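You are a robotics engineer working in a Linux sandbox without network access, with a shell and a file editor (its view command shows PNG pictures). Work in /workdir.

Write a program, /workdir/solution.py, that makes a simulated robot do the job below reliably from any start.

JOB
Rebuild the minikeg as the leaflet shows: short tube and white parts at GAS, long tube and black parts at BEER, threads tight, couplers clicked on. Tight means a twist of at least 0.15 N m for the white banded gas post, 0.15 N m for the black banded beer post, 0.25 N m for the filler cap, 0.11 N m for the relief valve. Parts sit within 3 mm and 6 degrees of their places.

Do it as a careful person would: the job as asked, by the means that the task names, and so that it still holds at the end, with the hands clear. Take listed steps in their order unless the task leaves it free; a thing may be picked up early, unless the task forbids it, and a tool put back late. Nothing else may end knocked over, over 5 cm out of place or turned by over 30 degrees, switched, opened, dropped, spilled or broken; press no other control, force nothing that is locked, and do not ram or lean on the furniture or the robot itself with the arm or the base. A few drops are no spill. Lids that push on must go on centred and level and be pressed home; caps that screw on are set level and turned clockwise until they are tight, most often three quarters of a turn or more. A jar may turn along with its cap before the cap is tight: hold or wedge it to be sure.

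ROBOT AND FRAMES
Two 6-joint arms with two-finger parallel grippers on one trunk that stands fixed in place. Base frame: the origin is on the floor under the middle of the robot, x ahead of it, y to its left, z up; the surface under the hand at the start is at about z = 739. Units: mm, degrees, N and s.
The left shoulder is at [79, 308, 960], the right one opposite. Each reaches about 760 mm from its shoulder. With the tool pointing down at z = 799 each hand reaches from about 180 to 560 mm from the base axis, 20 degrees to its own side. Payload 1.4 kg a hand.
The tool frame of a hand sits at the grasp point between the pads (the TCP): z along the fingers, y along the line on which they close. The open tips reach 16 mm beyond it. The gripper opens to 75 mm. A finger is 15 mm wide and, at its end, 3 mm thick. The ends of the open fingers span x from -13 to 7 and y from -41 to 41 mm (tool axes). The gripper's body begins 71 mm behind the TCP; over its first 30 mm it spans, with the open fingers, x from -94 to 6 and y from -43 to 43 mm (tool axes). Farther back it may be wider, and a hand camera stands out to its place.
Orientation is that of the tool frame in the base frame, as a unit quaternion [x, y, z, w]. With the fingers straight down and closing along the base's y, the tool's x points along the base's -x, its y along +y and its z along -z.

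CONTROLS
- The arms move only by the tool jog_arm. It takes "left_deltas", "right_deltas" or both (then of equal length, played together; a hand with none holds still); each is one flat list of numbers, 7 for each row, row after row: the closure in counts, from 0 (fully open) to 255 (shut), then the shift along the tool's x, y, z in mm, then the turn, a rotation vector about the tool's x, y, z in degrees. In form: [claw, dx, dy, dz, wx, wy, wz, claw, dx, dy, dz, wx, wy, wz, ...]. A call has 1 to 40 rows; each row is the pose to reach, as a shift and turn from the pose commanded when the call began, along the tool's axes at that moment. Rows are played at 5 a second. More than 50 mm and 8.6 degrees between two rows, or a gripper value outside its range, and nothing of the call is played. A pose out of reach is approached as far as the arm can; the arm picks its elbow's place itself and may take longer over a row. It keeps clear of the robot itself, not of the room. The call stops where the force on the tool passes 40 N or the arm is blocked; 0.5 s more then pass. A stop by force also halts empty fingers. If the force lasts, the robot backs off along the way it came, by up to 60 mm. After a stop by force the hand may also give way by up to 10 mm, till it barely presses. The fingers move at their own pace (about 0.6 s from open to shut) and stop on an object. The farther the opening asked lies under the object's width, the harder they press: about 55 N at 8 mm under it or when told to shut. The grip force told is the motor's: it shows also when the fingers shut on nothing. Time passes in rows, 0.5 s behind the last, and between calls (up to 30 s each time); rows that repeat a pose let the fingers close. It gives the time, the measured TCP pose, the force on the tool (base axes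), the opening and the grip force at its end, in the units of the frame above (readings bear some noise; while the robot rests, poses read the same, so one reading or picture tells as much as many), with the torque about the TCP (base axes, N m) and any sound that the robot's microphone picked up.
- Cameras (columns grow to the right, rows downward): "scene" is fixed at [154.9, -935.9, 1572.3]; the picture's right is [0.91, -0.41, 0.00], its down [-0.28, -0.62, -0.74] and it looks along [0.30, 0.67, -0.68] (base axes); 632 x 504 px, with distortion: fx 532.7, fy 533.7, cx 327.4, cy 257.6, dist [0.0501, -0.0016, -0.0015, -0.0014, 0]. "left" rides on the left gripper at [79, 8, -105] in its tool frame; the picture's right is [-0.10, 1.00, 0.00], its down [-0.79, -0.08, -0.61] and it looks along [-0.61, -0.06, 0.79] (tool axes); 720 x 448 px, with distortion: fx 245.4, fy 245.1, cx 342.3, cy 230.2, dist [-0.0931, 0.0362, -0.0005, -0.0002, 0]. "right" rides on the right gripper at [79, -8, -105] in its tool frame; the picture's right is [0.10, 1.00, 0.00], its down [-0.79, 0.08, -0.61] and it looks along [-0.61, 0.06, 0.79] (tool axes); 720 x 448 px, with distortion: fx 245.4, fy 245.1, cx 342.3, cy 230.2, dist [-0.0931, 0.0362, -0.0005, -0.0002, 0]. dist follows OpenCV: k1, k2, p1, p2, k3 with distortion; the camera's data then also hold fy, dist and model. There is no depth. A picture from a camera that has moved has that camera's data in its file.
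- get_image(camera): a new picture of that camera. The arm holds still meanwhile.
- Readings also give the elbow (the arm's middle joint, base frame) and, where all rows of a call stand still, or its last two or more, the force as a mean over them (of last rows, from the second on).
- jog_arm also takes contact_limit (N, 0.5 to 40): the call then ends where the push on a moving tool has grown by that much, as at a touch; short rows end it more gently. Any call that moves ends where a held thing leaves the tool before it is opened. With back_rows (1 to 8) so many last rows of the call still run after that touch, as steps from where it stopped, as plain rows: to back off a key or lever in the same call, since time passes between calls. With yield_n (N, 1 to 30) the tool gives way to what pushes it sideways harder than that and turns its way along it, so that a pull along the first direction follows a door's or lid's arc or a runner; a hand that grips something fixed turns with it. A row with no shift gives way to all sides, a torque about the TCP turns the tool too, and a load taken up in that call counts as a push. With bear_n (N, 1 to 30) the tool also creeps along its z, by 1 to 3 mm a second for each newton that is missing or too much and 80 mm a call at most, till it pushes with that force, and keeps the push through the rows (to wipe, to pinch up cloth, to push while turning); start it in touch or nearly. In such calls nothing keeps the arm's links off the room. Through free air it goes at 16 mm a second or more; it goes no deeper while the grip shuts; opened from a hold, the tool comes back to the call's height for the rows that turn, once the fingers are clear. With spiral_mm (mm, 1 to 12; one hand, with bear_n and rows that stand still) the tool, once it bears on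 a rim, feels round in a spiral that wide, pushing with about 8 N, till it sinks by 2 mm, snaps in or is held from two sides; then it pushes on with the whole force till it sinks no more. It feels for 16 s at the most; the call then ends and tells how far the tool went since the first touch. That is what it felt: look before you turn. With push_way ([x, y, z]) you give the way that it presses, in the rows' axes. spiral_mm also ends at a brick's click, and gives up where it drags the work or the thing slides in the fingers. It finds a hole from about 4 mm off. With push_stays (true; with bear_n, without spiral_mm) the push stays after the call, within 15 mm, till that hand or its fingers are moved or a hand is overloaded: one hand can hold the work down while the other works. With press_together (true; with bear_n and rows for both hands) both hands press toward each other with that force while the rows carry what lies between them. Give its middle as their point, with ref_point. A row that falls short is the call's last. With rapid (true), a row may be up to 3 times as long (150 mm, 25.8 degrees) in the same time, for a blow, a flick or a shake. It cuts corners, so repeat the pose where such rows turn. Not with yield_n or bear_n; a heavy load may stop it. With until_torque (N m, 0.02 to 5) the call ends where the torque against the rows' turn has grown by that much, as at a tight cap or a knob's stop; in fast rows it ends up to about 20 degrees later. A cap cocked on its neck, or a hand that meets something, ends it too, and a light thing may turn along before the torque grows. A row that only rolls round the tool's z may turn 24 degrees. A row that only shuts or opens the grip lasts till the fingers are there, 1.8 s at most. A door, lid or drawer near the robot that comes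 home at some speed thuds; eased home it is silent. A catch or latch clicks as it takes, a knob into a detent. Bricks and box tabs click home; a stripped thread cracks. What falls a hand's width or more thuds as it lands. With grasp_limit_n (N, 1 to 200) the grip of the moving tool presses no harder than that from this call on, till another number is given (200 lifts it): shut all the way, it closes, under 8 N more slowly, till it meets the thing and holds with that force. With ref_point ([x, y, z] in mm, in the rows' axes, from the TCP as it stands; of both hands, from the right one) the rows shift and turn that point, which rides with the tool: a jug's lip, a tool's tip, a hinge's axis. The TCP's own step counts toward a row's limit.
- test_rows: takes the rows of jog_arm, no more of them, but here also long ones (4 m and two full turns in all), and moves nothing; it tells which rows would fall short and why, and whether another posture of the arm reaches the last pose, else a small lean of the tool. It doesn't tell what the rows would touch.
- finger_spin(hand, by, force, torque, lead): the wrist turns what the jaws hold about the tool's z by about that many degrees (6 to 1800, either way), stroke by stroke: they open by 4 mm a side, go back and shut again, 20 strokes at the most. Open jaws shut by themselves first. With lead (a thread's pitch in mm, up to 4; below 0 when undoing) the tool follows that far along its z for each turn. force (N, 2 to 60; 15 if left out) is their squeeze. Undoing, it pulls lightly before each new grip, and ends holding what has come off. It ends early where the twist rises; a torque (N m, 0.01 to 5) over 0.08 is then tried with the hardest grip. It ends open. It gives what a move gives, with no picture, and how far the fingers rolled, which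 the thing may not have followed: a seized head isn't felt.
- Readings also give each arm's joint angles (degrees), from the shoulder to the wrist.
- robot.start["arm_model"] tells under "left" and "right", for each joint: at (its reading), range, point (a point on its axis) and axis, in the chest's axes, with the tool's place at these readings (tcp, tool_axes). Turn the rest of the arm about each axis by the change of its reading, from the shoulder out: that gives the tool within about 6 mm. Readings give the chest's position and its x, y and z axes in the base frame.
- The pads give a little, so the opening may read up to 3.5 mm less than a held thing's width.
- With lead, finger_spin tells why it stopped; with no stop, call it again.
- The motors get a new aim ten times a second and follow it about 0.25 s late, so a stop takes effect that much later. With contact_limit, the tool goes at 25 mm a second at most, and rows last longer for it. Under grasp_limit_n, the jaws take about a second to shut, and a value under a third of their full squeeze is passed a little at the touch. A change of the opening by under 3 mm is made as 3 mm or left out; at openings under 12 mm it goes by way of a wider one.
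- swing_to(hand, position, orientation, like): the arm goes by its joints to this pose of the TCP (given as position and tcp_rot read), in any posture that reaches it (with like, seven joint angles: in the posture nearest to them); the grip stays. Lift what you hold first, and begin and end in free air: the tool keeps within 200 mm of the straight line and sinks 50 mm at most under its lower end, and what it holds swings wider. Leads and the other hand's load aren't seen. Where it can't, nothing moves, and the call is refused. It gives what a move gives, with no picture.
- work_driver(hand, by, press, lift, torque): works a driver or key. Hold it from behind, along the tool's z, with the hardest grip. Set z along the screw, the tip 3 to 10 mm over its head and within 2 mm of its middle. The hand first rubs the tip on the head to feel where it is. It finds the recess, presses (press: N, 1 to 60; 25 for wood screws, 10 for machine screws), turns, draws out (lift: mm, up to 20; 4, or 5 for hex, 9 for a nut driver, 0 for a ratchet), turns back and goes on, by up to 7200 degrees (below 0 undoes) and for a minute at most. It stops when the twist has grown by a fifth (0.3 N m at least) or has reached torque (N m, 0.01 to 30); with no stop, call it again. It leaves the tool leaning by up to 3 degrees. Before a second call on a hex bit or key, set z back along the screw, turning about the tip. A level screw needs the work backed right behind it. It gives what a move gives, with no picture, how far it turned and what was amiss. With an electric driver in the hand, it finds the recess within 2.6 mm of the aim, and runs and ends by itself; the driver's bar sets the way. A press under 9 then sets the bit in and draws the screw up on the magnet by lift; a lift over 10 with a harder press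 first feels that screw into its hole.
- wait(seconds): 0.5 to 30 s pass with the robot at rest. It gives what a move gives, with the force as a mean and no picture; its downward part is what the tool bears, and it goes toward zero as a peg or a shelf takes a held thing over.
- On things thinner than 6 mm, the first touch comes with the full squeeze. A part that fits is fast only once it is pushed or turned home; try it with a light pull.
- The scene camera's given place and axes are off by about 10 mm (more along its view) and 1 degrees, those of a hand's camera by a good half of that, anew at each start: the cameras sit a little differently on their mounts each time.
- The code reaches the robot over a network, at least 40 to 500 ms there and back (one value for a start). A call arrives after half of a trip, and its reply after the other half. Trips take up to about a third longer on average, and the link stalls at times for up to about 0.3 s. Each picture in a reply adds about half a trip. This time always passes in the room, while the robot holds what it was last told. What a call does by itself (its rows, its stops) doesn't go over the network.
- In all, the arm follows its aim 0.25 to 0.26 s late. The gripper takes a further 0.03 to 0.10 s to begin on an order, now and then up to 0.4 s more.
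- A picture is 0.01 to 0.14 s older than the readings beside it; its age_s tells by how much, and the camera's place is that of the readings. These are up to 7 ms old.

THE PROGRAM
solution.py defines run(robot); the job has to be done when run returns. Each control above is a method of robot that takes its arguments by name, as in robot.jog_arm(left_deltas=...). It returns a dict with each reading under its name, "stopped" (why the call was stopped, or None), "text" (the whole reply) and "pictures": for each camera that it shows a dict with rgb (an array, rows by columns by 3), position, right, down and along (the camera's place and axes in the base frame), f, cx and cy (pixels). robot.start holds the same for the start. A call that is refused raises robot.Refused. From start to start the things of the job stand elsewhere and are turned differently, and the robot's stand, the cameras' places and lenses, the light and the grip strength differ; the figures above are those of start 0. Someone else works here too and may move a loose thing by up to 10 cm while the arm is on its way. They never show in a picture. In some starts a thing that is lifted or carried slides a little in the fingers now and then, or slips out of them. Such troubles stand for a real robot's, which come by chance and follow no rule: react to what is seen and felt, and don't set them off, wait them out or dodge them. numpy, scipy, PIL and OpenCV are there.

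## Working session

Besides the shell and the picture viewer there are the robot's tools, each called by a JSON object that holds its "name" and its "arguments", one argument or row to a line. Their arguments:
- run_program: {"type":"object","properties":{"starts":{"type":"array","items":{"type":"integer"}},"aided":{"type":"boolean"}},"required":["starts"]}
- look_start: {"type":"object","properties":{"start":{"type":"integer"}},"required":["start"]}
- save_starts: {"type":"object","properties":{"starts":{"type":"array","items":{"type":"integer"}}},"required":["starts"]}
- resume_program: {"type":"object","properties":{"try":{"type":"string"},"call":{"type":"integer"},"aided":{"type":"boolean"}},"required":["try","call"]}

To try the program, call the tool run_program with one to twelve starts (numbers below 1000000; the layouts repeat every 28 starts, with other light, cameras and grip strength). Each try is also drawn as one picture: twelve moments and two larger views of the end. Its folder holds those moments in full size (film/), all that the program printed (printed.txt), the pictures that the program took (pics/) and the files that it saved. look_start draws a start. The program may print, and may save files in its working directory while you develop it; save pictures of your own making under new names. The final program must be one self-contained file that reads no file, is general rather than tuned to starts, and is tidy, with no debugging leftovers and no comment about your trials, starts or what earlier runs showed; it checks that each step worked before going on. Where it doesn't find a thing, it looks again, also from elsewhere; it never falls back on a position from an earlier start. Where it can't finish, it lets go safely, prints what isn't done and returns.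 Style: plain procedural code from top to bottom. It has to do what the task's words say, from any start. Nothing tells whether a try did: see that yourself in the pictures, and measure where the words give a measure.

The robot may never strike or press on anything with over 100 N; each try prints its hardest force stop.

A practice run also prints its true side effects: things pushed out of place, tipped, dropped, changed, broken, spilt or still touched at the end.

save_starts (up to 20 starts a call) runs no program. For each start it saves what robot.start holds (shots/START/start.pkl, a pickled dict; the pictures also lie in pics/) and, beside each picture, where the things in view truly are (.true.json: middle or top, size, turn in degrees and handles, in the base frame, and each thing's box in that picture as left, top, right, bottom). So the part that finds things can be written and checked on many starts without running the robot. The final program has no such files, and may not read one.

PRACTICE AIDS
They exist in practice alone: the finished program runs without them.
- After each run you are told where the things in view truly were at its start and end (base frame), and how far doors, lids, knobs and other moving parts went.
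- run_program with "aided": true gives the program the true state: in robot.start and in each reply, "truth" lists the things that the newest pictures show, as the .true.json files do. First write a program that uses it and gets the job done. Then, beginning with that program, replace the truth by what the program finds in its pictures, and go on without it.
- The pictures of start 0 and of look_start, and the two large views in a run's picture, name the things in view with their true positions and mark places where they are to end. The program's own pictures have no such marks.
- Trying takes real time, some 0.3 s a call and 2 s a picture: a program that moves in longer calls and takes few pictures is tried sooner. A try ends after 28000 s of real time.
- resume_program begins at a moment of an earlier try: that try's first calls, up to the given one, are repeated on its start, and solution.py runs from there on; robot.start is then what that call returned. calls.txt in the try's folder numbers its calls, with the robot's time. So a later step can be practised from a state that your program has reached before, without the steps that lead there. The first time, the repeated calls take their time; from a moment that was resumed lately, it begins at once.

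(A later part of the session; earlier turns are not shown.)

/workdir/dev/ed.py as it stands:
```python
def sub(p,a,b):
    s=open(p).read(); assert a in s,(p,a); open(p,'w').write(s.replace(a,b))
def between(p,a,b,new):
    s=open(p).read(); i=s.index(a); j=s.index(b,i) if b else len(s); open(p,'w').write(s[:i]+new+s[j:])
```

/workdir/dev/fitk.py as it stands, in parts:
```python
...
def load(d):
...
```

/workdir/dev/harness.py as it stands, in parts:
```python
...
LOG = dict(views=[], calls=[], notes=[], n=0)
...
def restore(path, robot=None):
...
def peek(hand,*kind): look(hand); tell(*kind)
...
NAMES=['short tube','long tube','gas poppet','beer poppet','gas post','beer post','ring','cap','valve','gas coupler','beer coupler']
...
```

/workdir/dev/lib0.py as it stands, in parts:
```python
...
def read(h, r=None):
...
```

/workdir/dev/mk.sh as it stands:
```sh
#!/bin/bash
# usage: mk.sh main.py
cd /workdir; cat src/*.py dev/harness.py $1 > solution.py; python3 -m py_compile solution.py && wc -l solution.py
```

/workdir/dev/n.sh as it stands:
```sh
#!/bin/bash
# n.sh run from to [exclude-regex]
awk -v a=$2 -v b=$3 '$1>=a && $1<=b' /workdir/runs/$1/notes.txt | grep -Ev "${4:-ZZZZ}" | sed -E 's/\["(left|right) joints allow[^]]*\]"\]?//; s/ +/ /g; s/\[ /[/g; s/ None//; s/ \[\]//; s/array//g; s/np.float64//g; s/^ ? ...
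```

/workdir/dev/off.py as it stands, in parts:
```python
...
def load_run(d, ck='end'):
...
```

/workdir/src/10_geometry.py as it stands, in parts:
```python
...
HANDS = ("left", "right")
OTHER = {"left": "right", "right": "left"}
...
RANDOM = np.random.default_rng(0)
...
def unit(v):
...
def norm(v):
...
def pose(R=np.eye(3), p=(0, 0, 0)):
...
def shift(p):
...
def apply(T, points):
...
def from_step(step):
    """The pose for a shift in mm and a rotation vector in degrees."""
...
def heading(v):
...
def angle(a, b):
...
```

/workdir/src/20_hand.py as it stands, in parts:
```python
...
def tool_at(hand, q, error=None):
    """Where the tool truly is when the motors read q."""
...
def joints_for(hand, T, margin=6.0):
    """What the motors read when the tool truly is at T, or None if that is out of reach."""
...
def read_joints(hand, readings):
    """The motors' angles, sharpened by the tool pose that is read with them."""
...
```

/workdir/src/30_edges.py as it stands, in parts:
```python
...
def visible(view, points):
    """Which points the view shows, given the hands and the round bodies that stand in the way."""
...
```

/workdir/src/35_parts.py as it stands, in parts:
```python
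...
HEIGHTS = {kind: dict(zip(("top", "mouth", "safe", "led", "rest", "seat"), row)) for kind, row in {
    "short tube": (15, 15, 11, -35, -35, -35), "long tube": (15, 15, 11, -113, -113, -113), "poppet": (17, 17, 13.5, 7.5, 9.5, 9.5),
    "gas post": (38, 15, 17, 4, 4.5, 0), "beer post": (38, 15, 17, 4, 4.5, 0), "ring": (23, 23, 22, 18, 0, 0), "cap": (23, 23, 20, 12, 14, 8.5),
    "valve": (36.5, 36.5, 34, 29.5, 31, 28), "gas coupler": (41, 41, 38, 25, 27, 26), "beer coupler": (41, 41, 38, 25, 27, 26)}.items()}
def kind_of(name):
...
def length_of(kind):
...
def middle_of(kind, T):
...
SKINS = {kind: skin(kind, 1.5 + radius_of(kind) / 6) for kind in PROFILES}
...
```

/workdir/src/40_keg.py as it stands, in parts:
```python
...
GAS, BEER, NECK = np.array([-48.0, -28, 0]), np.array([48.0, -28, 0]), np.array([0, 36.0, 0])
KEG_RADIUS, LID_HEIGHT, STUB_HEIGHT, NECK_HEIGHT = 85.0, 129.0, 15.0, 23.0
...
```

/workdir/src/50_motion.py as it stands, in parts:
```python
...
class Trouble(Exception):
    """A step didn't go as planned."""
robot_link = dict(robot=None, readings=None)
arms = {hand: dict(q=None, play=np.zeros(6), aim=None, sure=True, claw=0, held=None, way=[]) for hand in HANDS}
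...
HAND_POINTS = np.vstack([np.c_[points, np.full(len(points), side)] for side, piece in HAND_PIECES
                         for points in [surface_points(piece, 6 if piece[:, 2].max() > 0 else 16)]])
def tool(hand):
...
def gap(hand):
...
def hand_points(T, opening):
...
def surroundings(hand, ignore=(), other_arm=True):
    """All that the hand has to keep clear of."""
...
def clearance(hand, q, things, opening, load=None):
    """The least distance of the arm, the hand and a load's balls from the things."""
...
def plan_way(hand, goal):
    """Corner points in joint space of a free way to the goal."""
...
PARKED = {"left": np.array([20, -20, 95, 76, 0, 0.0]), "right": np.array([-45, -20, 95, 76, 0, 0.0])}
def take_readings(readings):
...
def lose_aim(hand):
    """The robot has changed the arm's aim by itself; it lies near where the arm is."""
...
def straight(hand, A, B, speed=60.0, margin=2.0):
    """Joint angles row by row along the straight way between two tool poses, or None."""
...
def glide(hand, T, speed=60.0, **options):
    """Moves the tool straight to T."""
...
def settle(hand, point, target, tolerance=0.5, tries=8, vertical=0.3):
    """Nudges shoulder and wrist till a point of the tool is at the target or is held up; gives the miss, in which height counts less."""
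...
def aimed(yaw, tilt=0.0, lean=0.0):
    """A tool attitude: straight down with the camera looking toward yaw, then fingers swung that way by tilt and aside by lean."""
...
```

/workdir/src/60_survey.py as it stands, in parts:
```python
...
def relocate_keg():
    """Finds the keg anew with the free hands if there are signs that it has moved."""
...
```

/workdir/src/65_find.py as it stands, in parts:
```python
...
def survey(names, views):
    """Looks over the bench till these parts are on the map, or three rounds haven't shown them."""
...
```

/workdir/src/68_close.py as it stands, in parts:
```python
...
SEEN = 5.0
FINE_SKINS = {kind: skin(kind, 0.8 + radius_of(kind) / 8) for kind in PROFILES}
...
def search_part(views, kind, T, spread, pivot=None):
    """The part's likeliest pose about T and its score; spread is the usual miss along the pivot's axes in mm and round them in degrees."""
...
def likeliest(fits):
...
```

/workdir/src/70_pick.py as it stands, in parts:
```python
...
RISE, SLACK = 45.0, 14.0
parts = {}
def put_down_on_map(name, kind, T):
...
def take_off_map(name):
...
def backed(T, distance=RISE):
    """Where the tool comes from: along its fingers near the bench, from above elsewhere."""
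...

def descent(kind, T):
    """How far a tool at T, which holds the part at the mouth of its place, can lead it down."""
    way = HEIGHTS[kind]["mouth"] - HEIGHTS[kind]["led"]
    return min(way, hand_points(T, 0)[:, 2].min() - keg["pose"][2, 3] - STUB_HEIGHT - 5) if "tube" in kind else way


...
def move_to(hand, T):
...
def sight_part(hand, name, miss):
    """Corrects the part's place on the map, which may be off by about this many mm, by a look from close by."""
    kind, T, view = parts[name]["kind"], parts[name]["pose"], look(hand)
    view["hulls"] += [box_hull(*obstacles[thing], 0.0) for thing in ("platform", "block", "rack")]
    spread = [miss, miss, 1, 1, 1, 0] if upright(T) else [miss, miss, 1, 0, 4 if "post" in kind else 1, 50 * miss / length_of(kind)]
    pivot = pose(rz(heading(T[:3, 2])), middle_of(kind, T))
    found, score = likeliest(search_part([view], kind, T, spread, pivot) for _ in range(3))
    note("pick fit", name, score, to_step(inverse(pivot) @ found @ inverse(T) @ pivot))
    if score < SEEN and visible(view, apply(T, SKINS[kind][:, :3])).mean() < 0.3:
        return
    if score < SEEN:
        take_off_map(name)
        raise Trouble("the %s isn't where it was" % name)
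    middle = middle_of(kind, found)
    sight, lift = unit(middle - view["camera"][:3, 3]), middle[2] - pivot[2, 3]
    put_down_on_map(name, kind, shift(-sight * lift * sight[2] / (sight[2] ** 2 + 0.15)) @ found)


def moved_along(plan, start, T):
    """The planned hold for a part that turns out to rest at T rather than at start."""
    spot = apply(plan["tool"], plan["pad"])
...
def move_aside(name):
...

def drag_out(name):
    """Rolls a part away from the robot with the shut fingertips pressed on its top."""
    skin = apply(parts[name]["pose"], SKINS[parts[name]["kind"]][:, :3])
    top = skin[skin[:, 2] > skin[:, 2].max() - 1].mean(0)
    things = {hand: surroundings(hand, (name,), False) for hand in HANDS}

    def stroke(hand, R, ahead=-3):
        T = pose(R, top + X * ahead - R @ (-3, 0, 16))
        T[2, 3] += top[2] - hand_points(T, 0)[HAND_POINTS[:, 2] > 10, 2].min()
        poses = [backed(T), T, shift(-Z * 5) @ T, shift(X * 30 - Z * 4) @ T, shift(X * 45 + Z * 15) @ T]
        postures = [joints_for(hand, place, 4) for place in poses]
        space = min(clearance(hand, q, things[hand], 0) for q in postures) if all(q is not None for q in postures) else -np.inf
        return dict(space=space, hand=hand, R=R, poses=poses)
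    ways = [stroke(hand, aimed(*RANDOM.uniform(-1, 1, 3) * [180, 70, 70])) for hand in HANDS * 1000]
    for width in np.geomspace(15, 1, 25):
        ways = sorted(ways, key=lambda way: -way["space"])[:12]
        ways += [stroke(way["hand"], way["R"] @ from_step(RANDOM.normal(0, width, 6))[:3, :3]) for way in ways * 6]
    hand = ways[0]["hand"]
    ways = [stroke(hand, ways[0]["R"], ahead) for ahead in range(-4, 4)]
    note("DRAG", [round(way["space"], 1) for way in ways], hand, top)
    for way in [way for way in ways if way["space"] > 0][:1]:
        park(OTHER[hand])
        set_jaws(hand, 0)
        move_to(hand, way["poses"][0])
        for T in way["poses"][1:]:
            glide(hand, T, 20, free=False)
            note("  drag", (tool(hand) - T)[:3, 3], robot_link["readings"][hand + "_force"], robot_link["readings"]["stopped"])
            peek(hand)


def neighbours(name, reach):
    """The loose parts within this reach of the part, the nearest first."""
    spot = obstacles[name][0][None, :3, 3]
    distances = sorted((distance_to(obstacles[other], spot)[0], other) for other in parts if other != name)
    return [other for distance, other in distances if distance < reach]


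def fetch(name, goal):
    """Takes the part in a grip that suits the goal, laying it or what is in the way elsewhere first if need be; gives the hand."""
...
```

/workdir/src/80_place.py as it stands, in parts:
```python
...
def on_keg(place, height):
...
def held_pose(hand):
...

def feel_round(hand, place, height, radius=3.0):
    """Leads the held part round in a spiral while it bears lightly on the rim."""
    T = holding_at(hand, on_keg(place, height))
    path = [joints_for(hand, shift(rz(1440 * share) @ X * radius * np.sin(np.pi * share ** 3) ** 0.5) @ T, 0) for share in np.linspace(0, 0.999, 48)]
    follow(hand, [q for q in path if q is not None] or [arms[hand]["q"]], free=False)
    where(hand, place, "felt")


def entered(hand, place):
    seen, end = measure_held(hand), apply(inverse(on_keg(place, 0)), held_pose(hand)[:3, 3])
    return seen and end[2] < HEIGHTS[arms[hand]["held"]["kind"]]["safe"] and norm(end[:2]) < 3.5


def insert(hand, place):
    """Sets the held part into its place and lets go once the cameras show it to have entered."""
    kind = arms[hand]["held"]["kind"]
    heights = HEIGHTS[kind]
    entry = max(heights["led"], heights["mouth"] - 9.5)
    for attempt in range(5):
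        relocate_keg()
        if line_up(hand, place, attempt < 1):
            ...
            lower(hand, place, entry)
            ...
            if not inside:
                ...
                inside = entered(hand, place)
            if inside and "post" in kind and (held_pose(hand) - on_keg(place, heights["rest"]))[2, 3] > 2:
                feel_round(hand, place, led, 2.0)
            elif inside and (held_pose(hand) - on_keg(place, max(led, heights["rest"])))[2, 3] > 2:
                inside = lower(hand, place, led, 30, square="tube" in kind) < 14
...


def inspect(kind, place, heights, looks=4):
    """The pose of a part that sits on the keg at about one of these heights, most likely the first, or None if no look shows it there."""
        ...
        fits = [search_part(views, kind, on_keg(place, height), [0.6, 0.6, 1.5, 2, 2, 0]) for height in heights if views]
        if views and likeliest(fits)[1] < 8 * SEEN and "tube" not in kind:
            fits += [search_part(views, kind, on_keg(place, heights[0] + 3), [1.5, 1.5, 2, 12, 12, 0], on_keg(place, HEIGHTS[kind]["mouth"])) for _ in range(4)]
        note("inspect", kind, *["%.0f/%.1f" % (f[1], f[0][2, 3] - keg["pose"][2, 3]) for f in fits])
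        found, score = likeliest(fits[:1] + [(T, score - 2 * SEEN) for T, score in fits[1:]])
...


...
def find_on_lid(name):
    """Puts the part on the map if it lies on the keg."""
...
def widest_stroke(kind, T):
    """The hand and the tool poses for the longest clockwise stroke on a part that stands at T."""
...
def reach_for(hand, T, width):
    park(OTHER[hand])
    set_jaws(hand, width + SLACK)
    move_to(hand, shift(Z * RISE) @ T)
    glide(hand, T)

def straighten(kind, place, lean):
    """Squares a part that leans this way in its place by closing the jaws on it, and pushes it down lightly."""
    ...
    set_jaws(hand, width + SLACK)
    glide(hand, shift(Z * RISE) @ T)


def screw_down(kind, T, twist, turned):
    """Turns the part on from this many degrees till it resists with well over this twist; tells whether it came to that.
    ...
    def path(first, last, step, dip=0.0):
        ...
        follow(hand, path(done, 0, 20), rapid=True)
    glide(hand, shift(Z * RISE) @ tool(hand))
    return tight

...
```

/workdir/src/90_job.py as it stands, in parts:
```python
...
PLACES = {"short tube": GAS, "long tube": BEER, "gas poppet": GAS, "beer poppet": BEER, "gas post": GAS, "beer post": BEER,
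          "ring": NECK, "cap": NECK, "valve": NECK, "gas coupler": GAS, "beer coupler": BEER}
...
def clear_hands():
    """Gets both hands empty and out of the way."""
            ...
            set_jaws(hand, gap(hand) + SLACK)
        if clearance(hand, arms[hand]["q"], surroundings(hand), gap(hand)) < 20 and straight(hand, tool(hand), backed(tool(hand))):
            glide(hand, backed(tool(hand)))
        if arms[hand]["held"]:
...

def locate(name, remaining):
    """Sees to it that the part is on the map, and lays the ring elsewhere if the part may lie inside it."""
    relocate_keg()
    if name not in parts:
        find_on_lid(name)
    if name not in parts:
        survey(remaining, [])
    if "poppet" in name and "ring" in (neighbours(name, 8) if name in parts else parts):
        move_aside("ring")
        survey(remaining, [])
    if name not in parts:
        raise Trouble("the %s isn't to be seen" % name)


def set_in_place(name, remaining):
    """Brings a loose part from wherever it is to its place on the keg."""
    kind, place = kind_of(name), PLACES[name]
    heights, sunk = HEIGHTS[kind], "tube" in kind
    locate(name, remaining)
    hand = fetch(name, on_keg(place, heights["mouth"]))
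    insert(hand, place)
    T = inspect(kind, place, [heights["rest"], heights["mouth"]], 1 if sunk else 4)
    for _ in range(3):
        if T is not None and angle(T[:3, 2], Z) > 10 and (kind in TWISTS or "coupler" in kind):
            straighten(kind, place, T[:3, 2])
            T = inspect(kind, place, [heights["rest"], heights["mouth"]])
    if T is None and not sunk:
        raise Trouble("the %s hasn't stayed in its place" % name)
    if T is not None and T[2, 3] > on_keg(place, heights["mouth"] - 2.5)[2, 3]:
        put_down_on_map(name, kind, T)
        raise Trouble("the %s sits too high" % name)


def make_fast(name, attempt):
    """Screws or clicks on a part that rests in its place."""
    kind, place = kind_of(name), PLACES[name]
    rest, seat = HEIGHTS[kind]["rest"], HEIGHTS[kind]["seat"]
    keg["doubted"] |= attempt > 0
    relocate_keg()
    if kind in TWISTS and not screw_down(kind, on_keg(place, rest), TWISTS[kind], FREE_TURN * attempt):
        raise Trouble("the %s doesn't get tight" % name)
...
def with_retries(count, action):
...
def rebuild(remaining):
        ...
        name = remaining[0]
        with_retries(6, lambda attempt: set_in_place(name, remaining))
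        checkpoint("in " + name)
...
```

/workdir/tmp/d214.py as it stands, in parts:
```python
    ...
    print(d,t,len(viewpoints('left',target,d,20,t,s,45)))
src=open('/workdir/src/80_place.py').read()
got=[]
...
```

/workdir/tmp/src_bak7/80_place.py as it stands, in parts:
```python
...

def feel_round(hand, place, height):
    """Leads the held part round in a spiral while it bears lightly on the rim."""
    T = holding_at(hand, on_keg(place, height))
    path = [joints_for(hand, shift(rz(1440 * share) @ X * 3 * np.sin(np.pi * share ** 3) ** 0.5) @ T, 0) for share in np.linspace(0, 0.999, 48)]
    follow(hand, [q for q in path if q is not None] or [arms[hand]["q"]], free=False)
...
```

```bash
cd /workdir && cp -r src tmp/src_bak8 && python3 - <<'E'
import sys; sys.path.insert(0,'dev')
from ed import *
P='src/70_pick.py'; Q='src/80_place.py'; J='src/90_job.py'
sub(P,'''def descent(kind, T):''','''def back_off(hand):
    """Draws the hand back from its work, leaning it a little if the arm can't go straight."""
    T = tool(hand)
    for lean in np.linspace(0, 12, 300):
        goal = backed(T) @ from_step(RANDOM.normal(0, lean, 6) * [0.3, 0.3, 1, 1, 1, 1])
        if straight(hand, T, goal):
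            return glide(hand, goal)


def descent(kind, T):''')
sub(P,'''    set_jaws(hand, width + SLACK)
    glide(hand, backed(tool(hand)))''','''    set_jaws(hand, width + SLACK)
    back_off(hand)''')
sub(P,'''    if score < SEEN and visible(view, apply(T, SKINS[kind][:, :3])).mean() < 0.3:
        return
    if score < SEEN:
        take_off_map(name)
        raise Trouble("the %s isn't where it was" % name)
    middle = middle_of(kind, found)
''','''    middle = middle_of(kind, found)
    if score < SEEN * (1 + norm(middle - pivot[:3, 3]) / 4):
        if visible(view, apply(T, SKINS[kind][:, :3])).mean() < 0.3:
            return
        take_off_map(name)
        raise Trouble("the %s isn't where it was" % name)
''')
s=open(P).read(); a=s.index('def drag_out'); b=s.index('def neighbours')
s=s[:a]+'''def drag_out(name):
    """Draws a part out of a narrow place with the shut fingertips pressed on its top."""
    kind, part = parts[name]["kind"], parts[name]["pose"]
    skin, things = apply(part, FINE_SKINS[kind][:, :3]), {hand: surroundings(hand, (name,), False) for hand in HANDS}

    def stroke(hand, style):
        """The style holds the first attitude, its change on the way, and how far from its middle the part is touched."""
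        aside = np.clip(style[6] / 200, -0.4, 0.4)
        top = skin[norm(skin - apply(part, Z * length_of(kind) * (0.5 + aside)) - 20 * Z).argmin()]
        first, last, poses, space = aimed(*style[:3]), aimed(*style[:3] + style[3:6]), [], 8.0
        way = -unit(first[:, 2] * [1, 1, 0])
        for R, out, up in ((last, 35, 15), (first, 0, 1), (first, 0, -5), (last, 35, -5)):
            T = pose(R, top + way * out - R @ (-3, 0, 15))
            T[2, 3] += top[2] + up - hand_points(T, 0)[HAND_POINTS[:, 2] > 10, 2].min()
            q = joints_for(hand, T, 4)
            if q is None:
                return dict(worth=-np.inf, space=-np.inf, hand=hand, style=style)
            poses, space = poses + [T], min(space, clearance(hand, q, things[hand], 0) + 3 * (up < 0))
        return dict(worth=space + 3 * way[0] - 5 * abs(aside) - norm(style[3:6]) / 20, space=space, hand=hand, style=style, poses=poses)
    tribes = [[stroke(hand, RANDOM.uniform(-1, 1, 7) * [180, 80, 80, 10, 10, 10, 80]) for _ in range(600)] for hand in HANDS * 2]
    for width in np.geomspace(15, 1, 30):
        tribes = [sorted(ways, key=lambda way: -way["worth"])[:5] for ways in tribes]
        tribes = [ways + [stroke(way["hand"], RANDOM.normal(way["style"], width)) for way in ways * 8] for ways in tribes]
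    best = max(sum(tribes, []), key=lambda way: way["worth"])
    note("DRAG", [(ways[0]["hand"], round(ways[0]["space"], 1)) for ways in tribes], best["hand"], best["space"], np.round(best["style"]))
    if best["space"] > -1:
        hand = best["hand"]
        park(OTHER[hand])
        set_jaws(hand, 0)
        move_to(hand, best["poses"][0])
        for T in best["poses"][1:] + best["poses"][:1]:
            glide(hand, T, 20, free=False)
            note("  drag", (tool(hand) - T)[:3, 3], robot_link["readings"][hand + "_force"], robot_link["readings"]["stopped"])
            peek(hand)


'''+s[b:]
open(P,'w').write(s)

sub(Q,'''            if inside and "post" in kind and (held_pose(hand) - on_keg(place, heights["rest"]))[2, 3] > 2:
                feel_round(hand, place, led, 2.0)
            elif inside and''','''            if inside and''')
sub(Q,'''def feel_round(hand, place, height, radius=3.0):''','''def feel_round(hand, place, height):''')
sub(Q,'''@ X * radius * np.sin''','''@ X * 3 * np.sin''')
sub(Q,'''    return seen and end[2] < HEIGHTS[arms[hand]["held"]["kind"]]["safe"] and norm(end[:2]) < 3.5''',
'''    heights = HEIGHTS[arms[hand]["held"]["kind"]]
    return seen and end[2] < heights["safe"] and norm(end[:2]) < (3.5 if end[2] < heights["mouth"] - 2.5 else 2)''')
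sub('src/35_parts.py','''"gas post": (38, 15, 17, 4, 4.5, 0), "beer post": (38, 15, 17, 4, 4.5, 0)''','''"gas post": (38, 15, 15.5, 4, 4.5, 0), "beer post": (38, 15, 15.5, 4, 4.5, 0)''')
s=open(Q).read()
s=s.replace('    glide(hand, shift(Z * RISE) @ tool(hand))\n','    back_off(hand)\n').replace('    glide(hand, shift(Z * RISE) @ T)\n','    back_off(hand)\n')
open(Q,'w').write(s)
sub(Q,'''def screw_down(''','''def unhook_ring(lean):
    """Pushes a ring that leans this way off the neck's rim by opening the jaws inside it."""
    hand, stroke = widest_stroke("valve", on_keg(NECK, NECK_HEIGHT))
    T = max(stroke, key=lambda T: abs(T[:3, 1] @ lean))
    T = shift(Z * (on_keg(NECK, NECK_HEIGHT + 1.5)[2, 3] - hand_points(T, 0)[:, 2].min())) @ T
    reach_for(hand, T, 0)
    settle(hand, np.zeros(3), T[:3, 3], 0.8, 6, 1)
    for opening in (26, 32, 38, 20):
        set_jaws(hand, opening)
        peek(hand, "ring")
    back_off(hand)


def screw_down(''')
sub(Q,'''        if views and likeliest(fits)[1] < 8 * SEEN and "tube" not in kind:
            fits += [search_part(views, kind, on_keg(place, heights[0] + 3), [1.5, 1.5, 2, 12, 12, 0], on_keg(place, HEIGHTS[kind]["mouth"])) for _ in range(4)]
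''','''        if views and "tube" not in kind and (likeliest(fits)[1] < 8 * SEEN or angle(likeliest(fits)[0][:3, 2], Z) > 8):
            mouth = HEIGHTS[kind]["mouth"]
            fits += [search_part(views, kind, on_keg(place, mouth - 6), [1.5, 1.5, 2, 12, 12, 0], on_keg(place, mouth)) for _ in range(4)]
''')
sub(J,''' < 20 and straight(hand, tool(hand), backed(tool(hand))):
            glide(hand, backed(tool(hand)))''',''' < 20:
            back_off(hand)''')
s=open(J).read(); a=s.index('def locate'); b=s.index('def make_fast')
s=s[:a]+'''def locate(name, remaining):
    """Sees to it that the part is on the map; for a poppet, it first lays aside what it may be inside of."""
    relocate_keg()
    if name not in parts:
        find_on_lid(name)
    if name not in parts:
        survey(remaining, [])
    for cover in (name.replace("poppet", "post"), "ring") if "poppet" in name else ():
        if cover in (neighbours(name, 8) if name in parts else parts):
            move_aside(cover)
            survey(remaining, [])
    if name not in parts:
        raise Trouble("the %s isn't to be seen" % name)


def is_in_place(name, looks=4):
    """Whether the cameras show the part in its place; one that leans there is straightened first."""
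    kind, place = kind_of(name), PLACES[name]
    rest, mouth = HEIGHTS[kind]["rest"], HEIGHTS[kind]["mouth"]
    T = inspect(kind, place, [rest, mouth], looks)
    for _ in range(0 if "tube" in kind or kind == "poppet" else 3):
        if T is not None and angle(T[:3, 2], Z) > 10:
            unhook_ring(T[:3, 2]) if kind == "ring" else straighten(kind, place, T[:3, 2])
            T = inspect(kind, place, [rest, mouth])
    if T is not None and T[2, 3] > on_keg(place, mouth - 2.5)[2, 3]:
        put_down_on_map(name, kind, T)
        raise Trouble("the %s sits too high" % name)
    return T is not None


def set_in_place(name, remaining):
    """Brings a loose part from wherever it is to its place on the keg; a post only once its poppet is seen to be there."""
    kind, place, poppet = kind_of(name), PLACES[name], name.replace("post", "poppet")
    sunk = "tube" in kind
    if name not in parts and not sunk and is_in_place(name):
        return
    locate(name, remaining)
    if "post" in kind and norm((parts[name]["pose"] - on_keg(place, 0))[:2, 3]) > 15:
        set_in_place(poppet, [poppet] + remaining)
        locate(name, remaining)
    insert(fetch(name, on_keg(place, HEIGHTS[kind]["mouth"])), place)
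    if not is_in_place(name, 1 if sunk else 4) and not sunk:
        raise Trouble("the %s hasn't stayed in its place" % name)


'''+s[b:]
s=s.replace('with_retries(6,','with_retries(9,')
open(J,'w').write(s)
E
cat > dev/m10.py <<'E'
def resume(robot,run,ck,n):
    restore('/workdir/runs/%s/ck_%s.pkl'%(run,ck),robot); LOG['n']=n
    for h in HANDS: arms[h].update(q=None,held=None)
    take_readings(robot.start)
    for h in HANDS: lose_aim(h); arms[h]['claw']=255*(1-min(gap(h),75)/75)
CASES=[('057_start248','in ring',563,6,7),('057_start228','end',605,5,6),('057_start206','gas post',438,5,6),('057_start229','beer poppet',246,4,5)]
def main(robot):
    for run,ck,n,a,b in CASES:
        r=[c['r'] for c in pickle.load(open('/workdir/runs/%s/log.pkl'%run,'rb'))['calls'] if c['n']<=n and 'clock' in c['r']][-1]
        if all(norm(np.array(r[h+'_position'])-robot.start[h+'_position'])<2 for h in HANDS): break
    resume(robot,run,ck,n); note(run)
    if '229' in run: take_off_map('gas post')
    name=NAMES[a]
    with_retries(5, lambda attempt: set_in_place(name, NAMES[a:])); clear_hands()
E
dev/mk.sh dev/m10.py; cat > tmp/d228.py <<'E'
exec(open('/workdir/dev/off.py').read())
note=print
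for run,ck in (('057_start228','end'),('057_start206','gas post')):
  L=load_run(run,ck); name='beer post'; take_off_map('cap')
  def park(h): arms[h]['q']=PARKED[h]
  def set_jaws(h,w): robot_link['readings'][h+'_gripper_width']=w
  def travel(h,q): print('way',len(plan_way(h,q)),q); raise KeyError
  for k in range(2):
    t=time.time()
    try: drag_out(name)
    except (KeyError,Trouble) as e: print(e)
    print(time.time()-t)
E
python3 tmp/d228.py | sed 's/np.float64//g'
```

```text
2549 solution.py
'beer post'
1.811981201171875e-05
'beer post'
2.384185791015625e-06
DRAG [('left', (-1.0)), ('right', (-18.9)), ('left', (-20.4)), ('right', (3.7))] right 3.7339130977810555 [ 98. -15. -60.  -3.  -0.  10. -68.]
way 4 [ 43.32  54.44  92.74  82.29 -19.97 -55.22]

38.161219120025635
DRAG [('left', (-8.4)), ('right', (2.1)), ('left', (-22.9)), ('right', (3.9))] right 3.8819899009316448 [ 95.  -7. -63.   5.  -8.  14.  49.]
way 4 [ 48.38  55.8   89.63  82.88 -19.47 -55.38]

36.889753580093384
```

```bash
cd /workdir && sed -i "s#name='beer post'; take_off_map('cap')#name='beer post'; put_down_on_map(name,name,resting(name,(202,80),-75,90))#; s#,('057_start206','gas post'))#,)#" tmp/d228.py && python3 tmp/d228.py | sed 's/np.float64//g'; tail -2 runs/057_start228/calls.txt | cut -c1-100
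```

```text
DRAG [('left', (0.8)), ('right', (-8.2)), ('left', (-0.8)), ('right', (-7.4))] left 0.8472673505821149 [ 44. -47.  21.  -6.  11.  -0. -78.]
way 5 [ -9.82  23.74 149.23  12.47  40.6  -56.58]

49.40304660797119
DRAG [('left', (-0.3)), ('right', (1.2)), ('left', (-1.2)), ('right', (-6.9))] right 1.1897729281743494 [-40. -39. -31.  -2.   1.   9.  85.]
way 3 [ 43.38  31.65 141.38 -17.28 -36.07 102.95]

45.982943058013916
605 1575.2 s jog_arm
606 1578.1 s jog_arm
```

{"name": "resume_program", "arguments": {
  "try": "runs/057_start248",
  "call": 563,
  "aided": true
}}

```text
start 248: the program ran to its end; ended at 1448 s after 56 calls; force stops 0; side effects: none; picture: runs/058_start248/film.png
truly, at the start (base frame, mm): minikeg middle [380.0, 20.0, 807.0], turned 49.0 degrees; short gas tube middle [292.0, 205.0, 757.0], turned -67.0 degrees; poppet valve middle [526.0, 46.0, 744.0], turned 27.0 degrees; long beer tube middle [510.0, 283.0, 802.0], turned -119.0 degrees; poppet valve middle [389.0, 338.0, 744.0], turned 46.0 degrees; sealing ring middle [426.0, -279.0, 735.0], turned 116.0 degrees; white banded gas post middle [471.0, 432.0, 744.0], turned 95.0 degrees; gas coupler middle [473.0, -140.0, 745.0], turned 39.0 degrees; black banded beer post middle [627.0, 28.0, 744.0], turned -73.0 degrees; beer coupler middle [530.0, -282.0, 745.0], turned -17.0 degrees; filler cap middle [294.0, -212.0, 745.0], turned -98.0 degrees; relief valve middle [225.0, 312.0, 741.0], turned 62.0 degrees; parts block middle [392.0, 236.0, 740.0], turned -86.0 degrees; tube rack middle [494.0, 255.0, 749.0], turned -119.0 degrees
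truly, at the end (base frame, mm): minikeg middle [380.0, 21.0, 807.0], turned 48.0 degrees; sealing ring middle [354.0, 44.0, 865.0], turned -132.0 degrees; white banded gas post middle [369.0, -34.0, 882.0], turned -145.0 degrees; gas coupler middle [473.0, -140.0, 745.0], turned 39.0 degrees; black banded beer post middle [433.0, 38.0, 882.0], turned 48.0 degrees; beer coupler middle [530.0, -282.0, 745.0], turned -17.0 degrees; filler cap middle [294.0, -212.0, 745.0], turned -98.0 degrees; relief valve middle [225.0, 312.0, 741.0], turned 62.0 degrees; parts block middle [392.0, 236.0, 740.0], turned -86.0 degrees; tube rack middle [494.0, 255.0, 749.0], turned -119.0 degrees
cpu 12 real 84 calls 619 MB 250
```

```bash
cd /workdir; dev/n.sh 058_start248 0 999 "anchor|test" | cut -c1-120
```

```text
563 057_start248
565 inspect ring 50/8.8 124/16.8 330/14.4 331/14.6 332/14.6 333/14.7
565 versus ring end [0.28 37.68 14.65] tilt 32/33 err [-0.2 -0.67 0.03]
565 park both
577 TRUTH sealing ring [0.59 38.21 14. ] tilt 24 yaw -132.00
579 TRUTH sealing ring [0.59 38.21 14. ] tilt 24 yaw -132.00
581 TRUTH sealing ring [-0.16 37.54 14. ] tilt 24 yaw -132.00
583 TRUTH sealing ring [-0.16 37.54 14. ] tilt 24 yaw -132.00
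586 inspect ring 93/2.2 204/15.6 220/15.7 220/15.6 220/15.9 222/16.0
586 versus ring end [-1.03 36.94 15.96] tilt 25/24 err [-0.58 1.04 1.6 ]
591 TRUTH sealing ring [-0.16 37.54 13. ] tilt 20 yaw -131.00
593 TRUTH sealing ring [-0.16 37.54 13. ] tilt 19 yaw -132.00
595 TRUTH sealing ring [-0.16 37.54 12. ] tilt 19 yaw -132.00
597 TRUTH sealing ring [-0.16 37.54 12. ] tilt 18 yaw -132.00
600 inspect ring 75/0.2 180/14.5 192/12.8 192/13.0 192/13.3 192/13.3
600 versus ring end [0.65 35.75 13.05] tilt 18/18 err [0.92 -0.56 0.85]
607 TRUTH sealing ring [-0.16 37.54 12. ] tilt 18 yaw -132.00
609 TRUTH sealing ring [-0.31 34.71 0. ] tilt 0 yaw -132.00
611 TRUTH sealing ring [-0.31 34.71 0. ] tilt 0 yaw -132.00
613 TRUTH sealing ring [-0.31 34.71 0. ] tilt 0 yaw -132.00
616 inspect ring 137/0.4 42/12.3
616 versus ring end [-0.95 34.98 0.44] tilt 1/0 err [-0.75 0.27 0.44]
619 CHECKPOINT end
```

```bash
cd /workdir && python3 - <<'E'
Q='src/80_place.py'
s=open(Q).read(); a=s.index('def unhook_ring'); b=s.index('def screw_down')
s=s[:a]+'''def level_ring(lean):
    """Presses with the shut fingertips on the high side of a ring that hangs on the neck, leaning this way."""
    spot = on_keg(NECK, NECK_HEIGHT)[:3, 3] - 28 * unit(lean * [1, 1, 0])
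    hand, stroke = widest_stroke("valve", shift(spot))
    T = max(stroke, key=lambda T: abs(T[:2, 0] @ lean[:2]))
    T = shift(spot - apply(T, (-3, 0, 16))) @ T
    reach_for(hand, shift(Z * 14) @ T, -SLACK)
    glide(hand, shift(-Z * 7) @ T, 10, free=False)
    back_off(hand)


'''+s[b:]
open(Q,'w').write(s)
J='src/90_job.py'; s=open(J).read()
s=s.replace('''            unhook_ring(T[:3, 2]) if kind == "ring" else straighten(kind, place, T[:3, 2])
''','''            if kind == "ring":
                level_ring(T[:3, 2])
            else:
                straighten(kind, place, T[:3, 2])
''')
open(J,'w').write(s)
E
dev/mk.sh dev/m10.py
```

```text
2550 solution.py
```

{"name": "resume_program", "arguments": {
  "try": "runs/057_start248",
  "call": 563,
  "aided": true
}}

```text
start 248: the program ran to its end; ended at 1502 s after 56 calls; force stops 0; side effects: none; picture: runs/059_start248/film.png
truly, at the start (base frame, mm): minikeg middle [380.0, 20.0, 807.0], turned 49.0 degrees; short gas tube middle [292.0, 205.0, 757.0], turned -67.0 degrees; poppet valve middle [526.0, 46.0, 744.0], turned 27.0 degrees; long beer tube middle [510.0, 283.0, 802.0], turned -119.0 degrees; poppet valve middle [389.0, 338.0, 744.0], turned 46.0 degrees; sealing ring middle [426.0, -279.0, 735.0], turned 116.0 degrees; white banded gas post middle [471.0, 432.0, 744.0], turned 95.0 degrees; gas coupler middle [473.0, -140.0, 745.0], turned 39.0 degrees; black banded beer post middle [627.0, 28.0, 744.0], turned -73.0 degrees; beer coupler middle [530.0, -282.0, 745.0], turned -17.0 degrees; filler cap middle [294.0, -212.0, 745.0], turned -98.0 degrees; relief valve middle [225.0, 312.0, 741.0], turned 62.0 degrees; parts block middle [392.0, 236.0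, 740.0], turned -86.0 degrees; tube rack middle [494.0, 255.0, 749.0], turned -119.0 degrees
truly, at the end (base frame, mm): minikeg middle [380.0, 21.0, 807.0], turned 48.0 degrees; sealing ring middle [351.0, 49.0, 879.0], turned -135.0 degrees; white banded gas post middle [369.0, -34.0, 882.0], turned -145.0 degrees; gas coupler middle [473.0, -140.0, 745.0], turned 39.0 degrees; black banded beer post middle [433.0, 38.0, 882.0], turned 48.0 degrees; beer coupler middle [530.0, -282.0, 745.0], turned -17.0 degrees; filler cap middle [294.0, -212.0, 745.0], turned -98.0 degrees; relief valve middle [225.0, 312.0, 741.0], turned 62.0 degrees; parts block middle [392.0, 236.0, 740.0], turned -86.0 degrees; tube rack middle [494.0, 255.0, 749.0], turned -119.0 degrees
Setback: the ring sits too high
Setback: the fingers missed the ring
cpu 65 real 153 calls 619 MB 251
```

{"name": "resume_program", "arguments": {
  "try": "runs/057_start229",
  "call": 246,
  "aided": true
}}

```text
start 229: the program ran to its end; ended at 1354 s after 324 calls; force stops 0; side effects: none; picture: runs/060_start229/film.png
truly, at the start (base frame, mm): minikeg middle [380.0, 2.0, 822.0], turned 90.0 degrees; short gas tube middle [454.0, 134.0, 772.0], turned 111.0 degrees; poppet valve middle [263.0, 358.0, 759.0], turned -27.0 degrees; long beer tube middle [476.0, 338.0, 817.0], turned -81.0 degrees; poppet valve middle [503.0, 182.0, 759.0], turned -93.0 degrees; sealing ring middle [398.0, -270.0, 750.0], turned 54.0 degrees; white banded gas post middle [558.0, 210.0, 759.0], turned -2.0 degrees; gas coupler middle [445.0, -184.0, 760.0], turned -5.0 degrees; black banded beer post middle [294.0, 132.0, 759.0], turned 149.0 degrees; beer coupler middle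 [593.0, -337.0, 760.0], turned 33.0 degrees; filler cap middle [571.0, -37.0, 760.0], turned -42.0 degrees; relief valve middle [580.0, 38.0, 756.0], turned -159.0 degrees; parts block middle [392.0, 265.0, 755.0], turned -85.0 degrees; tube rack middle [482.0, 307.0, 764.0], turned -81.0 degrees
truly, at the end (base frame, mm): minikeg middle [381.0, 2.0, 822.0], turned 90.0 degrees; poppet valve middle [409.0, 49.0, 898.0], turned -143.0 degrees; long beer tube middle [408.0, 50.0, 827.0], turned -115.0 degrees; sealing ring middle [398.0, -270.0, 750.0], turned 54.0 degrees; white banded gas post middle [409.0, -46.0, 901.0], turned -29.0 degrees; gas coupler middle [446.0, -180.0, 760.0], turned 69.0 degrees; black banded beer post middle [294.0, 132.0, 759.0], turned 149.0 degrees; beer coupler middle [593.0, -337.0, 760.0], turned 33.0 degrees; filler cap middle [571.0, -37.0, 760.0], turned -42.0 degrees; relief valve middle [580.0, 38.0, 756.0], turned -159.0 degrees; parts block middle [392.0, 265.0, 755.0], turned -85.0 degrees; tube rack middle [482.0, 307.0, 764.0], turned -81.0 degrees
cpu 332 real 844 calls 570 MB 414
```

```bash
cd /workdir; dev/n.sh 059_start248 0 999 "anchor|test" | cut -c1-120; dev/n.sh 060_start229 0 999 "anchor|test|box|held fit|pick" | cut -c1-100
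```

```text
563 057_start248
565 inspect ring 40/7.4 71/21.8
565 versus ring end [0.53 39.66 21.75] tilt 7/33 err [-0.42 -0.59 7.73]
565 TROUBLE the ring sits too high
570 PLAN ring ('left', ([0]), (12.6)) ('left', ([17., 0., 3., 3., 0., -0.]), (7.3))
573 pick fit ring 169.91 [2.85 1.93 -2.02 -7.83 0.58 0. ]
576 pick fit ring 156.00 [-0.27 -0.36 -2.74 -0.6 3.58 -0. ]
580 pick miss 1.26
581 at grasp [2.62 -2.16 -0.26 0.45 0.57 -0.23] width 0.00
583 TROUBLE the fingers missed the ring
588 inspect ring 0/0.0 0/23.0 0/17.0 0/17.0 0/17.0 0/17.0
591 inspect ring
595 inspect ring 65/6.2 79/19.0 155/14.8 153/14.4 156/14.6 152/14.4
595 versus ring end [0.76 31.9 14.58] tilt 31/33 err [-0. -6.46 0.02]
602 inspect ring 1/0.7 68/26.6 123/17.9 123/17.9 122/18.3 122/18.0
602 versus ring end [-0.28 34.22 17.86] tilt 34/33 err [-0.72 -4.02 3.16]
609 inspect ring -1/0.7 79/23.9 125/18.2 125/18.5 125/18.2 126/18.5
609 versus ring end [-0.66 33.82 18.47] tilt 34/33 err [-1.09 -4.44 3.78]
616 inspect ring -5/0.6 79/23.4 123/18.4 123/18.3 124/18.3 123/18.5
616 versus ring end [-0.7 34.07 18.31] tilt 34/33 err [-1.13 -4.17 3.61]
619 CHECKPOINT end
246 057_start229
248 inspect gas post -60/-1.6 -63/6.8 -16/9.4 -15/9.4 -8/-0.1 -15/9.5
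252 inspect gas post -16/0.3 -40/16.0 -13/5.4 -15/-0.3 -36/8.9 -13/5.3
256 inspect gas post -26/3.1 -1/19.7 -21/11.0 -20/11.1 5/19.3 -21/11.1
260 inspect gas post -19/-3.6 -9/15.5 -13/8.1 -15/9.3 -15/9.4 -15/9.4
273 LID gas post 6 -68.91
307 survey 16 [[435. -147. 772.]]
307 survey 16 [[435. -147. 772.]]
309 inspect poppet 0/9.5 0/17.0 0/11.0 0/11.0 0/11.0 0/11.0
313 inspect poppet -5/9.1 -8/16.7 -1/9.6 -1/9.2 -5/9.6 -6/9.8
317 inspect poppet -7/13.4 -12/15.4 2/12.1 2/12.2 3/12.3 2/12.3
321 inspect poppet -6/9.4 -16/17.2 -5/9.2 -4/9.3 -5/9.3 -5/9.3
334 LID gas poppet 6 -56.87
368 survey 16 ['gas poppet'] [[445. -184. 765.]
382 survey 22 ['gas poppet'] [[434. -145. 772.]
433 survey 45 ['gas poppet'] [[430. -148. 772.]
445 at grasp [-0.66 0.21 -0.87 -0.35 -0.18 0.02] width 24.50
486 survey 16 [[459. -141. 757.]]
486 survey 16 [[459. -141. 757.]]
486 PLAN gas poppet (None, np.int64(0), inf) ('right', ([112., -12., 2., -0., -0., -2.]), (7.9))
498 at grasp [-1. -0.09 -1.34 0.01 -0.46 -0.14] width 9.60
504 PLAN gas poppet ('right', ([-55, 0]), (7.9)) ('right', ([-55, 0]), (7.9))
516 at grasp [0.17 -1.55 0.48 0.58 0.48 -0.29] width 9.60
523 versus poppet end [-44.87 -26.37 30.57] tilt 0/2 err [0.16 -0.42 1.07]
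526 versus poppet end [-47.84 -27.71 20.59] tilt 1/1 err [0.4 -0.63 1.09]
527 lower 7 tip [0.27 0.69 9.38] axis [0.97 0.65] F [0.1, 0.3, 2.5] w 9.60
529 versus poppet end [-47.97 -27.37 9.28] tilt 1/1 err [0.2 -0.23 0.78]
533 inspect poppet 32/9.2 19/8.9 26/9.0 23/8.9 22/9.0 21/9.0
533 versus poppet end [-47.98 -28. 9.16] tilt 1/0 err [-0.08 -0.83 0.66]
533 PLAN gas post ('right', ([0]), (4.1)) ('right', ([0]), (4.1))
544 at grasp [-0.08 -0.18 -0.01 -0.15 -0.06 0.01] width 24.50
551 versus gas post end [-49.24 -28.4 50.22] tilt 0/0 err [-0.1 -0.35 0.71]
558 versus gas post end [-48.18 -27.94 17.34] tilt 0/0 err [-0.06 0.16 0.84]
559 lower 5 tip [-0.74 0.32 7.46] axis [0.27 0.31] F [-0.5, -0.7, 1.7] w 24.20
561 versus gas post end [-48.72 -27.22 7.22] tilt 0/0 err [-0.61 -0.34 -0.29]
562 lower 4 tip [-0.48 0.14 6.58] axis [0.23 -0.22] F [0.0, 0.1, 1.6] w 24.20
566 inspect gas post 82/4.4 82/4.5
566 versus gas post end [-47.06 -27.85 4.44] tilt 2/0 err [0.31 0.02 -0.07]
570 CHECKPOINT end
```

```bash
cd /workdir && python3 - <<'E'
exec(open('/workdir/dev/off.py').read())
for r,ns in (('058_start248',(565,586)),('059_start248',(595,602))):
    L=load_run(r)
    for n in ns:
        f=max([f for f in L['fits'] if f['n']==n],key=lambda f:f['fit']['match']); print(n,heading(f['fit']['pose'][:3,2]),len(f['views']))
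for c in L['calls']:
    if 596<=c['n']<=600 and 'clock' in c['r']:
        for h in HANDS:
            if h+'_deltas' in c['kw']: T=tool_at(h,read_joints(h,c['r'])); print(c['n'],h,apply(T,(-3,0,16))-on_keg(NECK,0)[:3,3],c['r'][h+'_force'],c['r'][h+'_gripper_width'])
E
python3 dev/vf.py 059_start248 50 565 595 602 >/dev/null
```

```text
565 113.14462574439152 2
586 128.63082235076257 1
595 120.14569425125116 1
602 113.31286653274323 2
596 right [45.7  45.3  47.63] [0.0, 0.2, 1.7] 0.7
597 right [ 14.22 -23.52  84.27] [-4.5, -5.0, -2.6] 0.7
598 right [ 14.14 -25.05  33.96] [4.0, 4.7, 2.2] 0.7
599 right [ 15.42 -24.45  17.52] [4.8, 3.9, 2.4] 0.7
600 right [ 15.57 -23.98  65.45] [-3.3, -4.9, -2.0] 0.7
```

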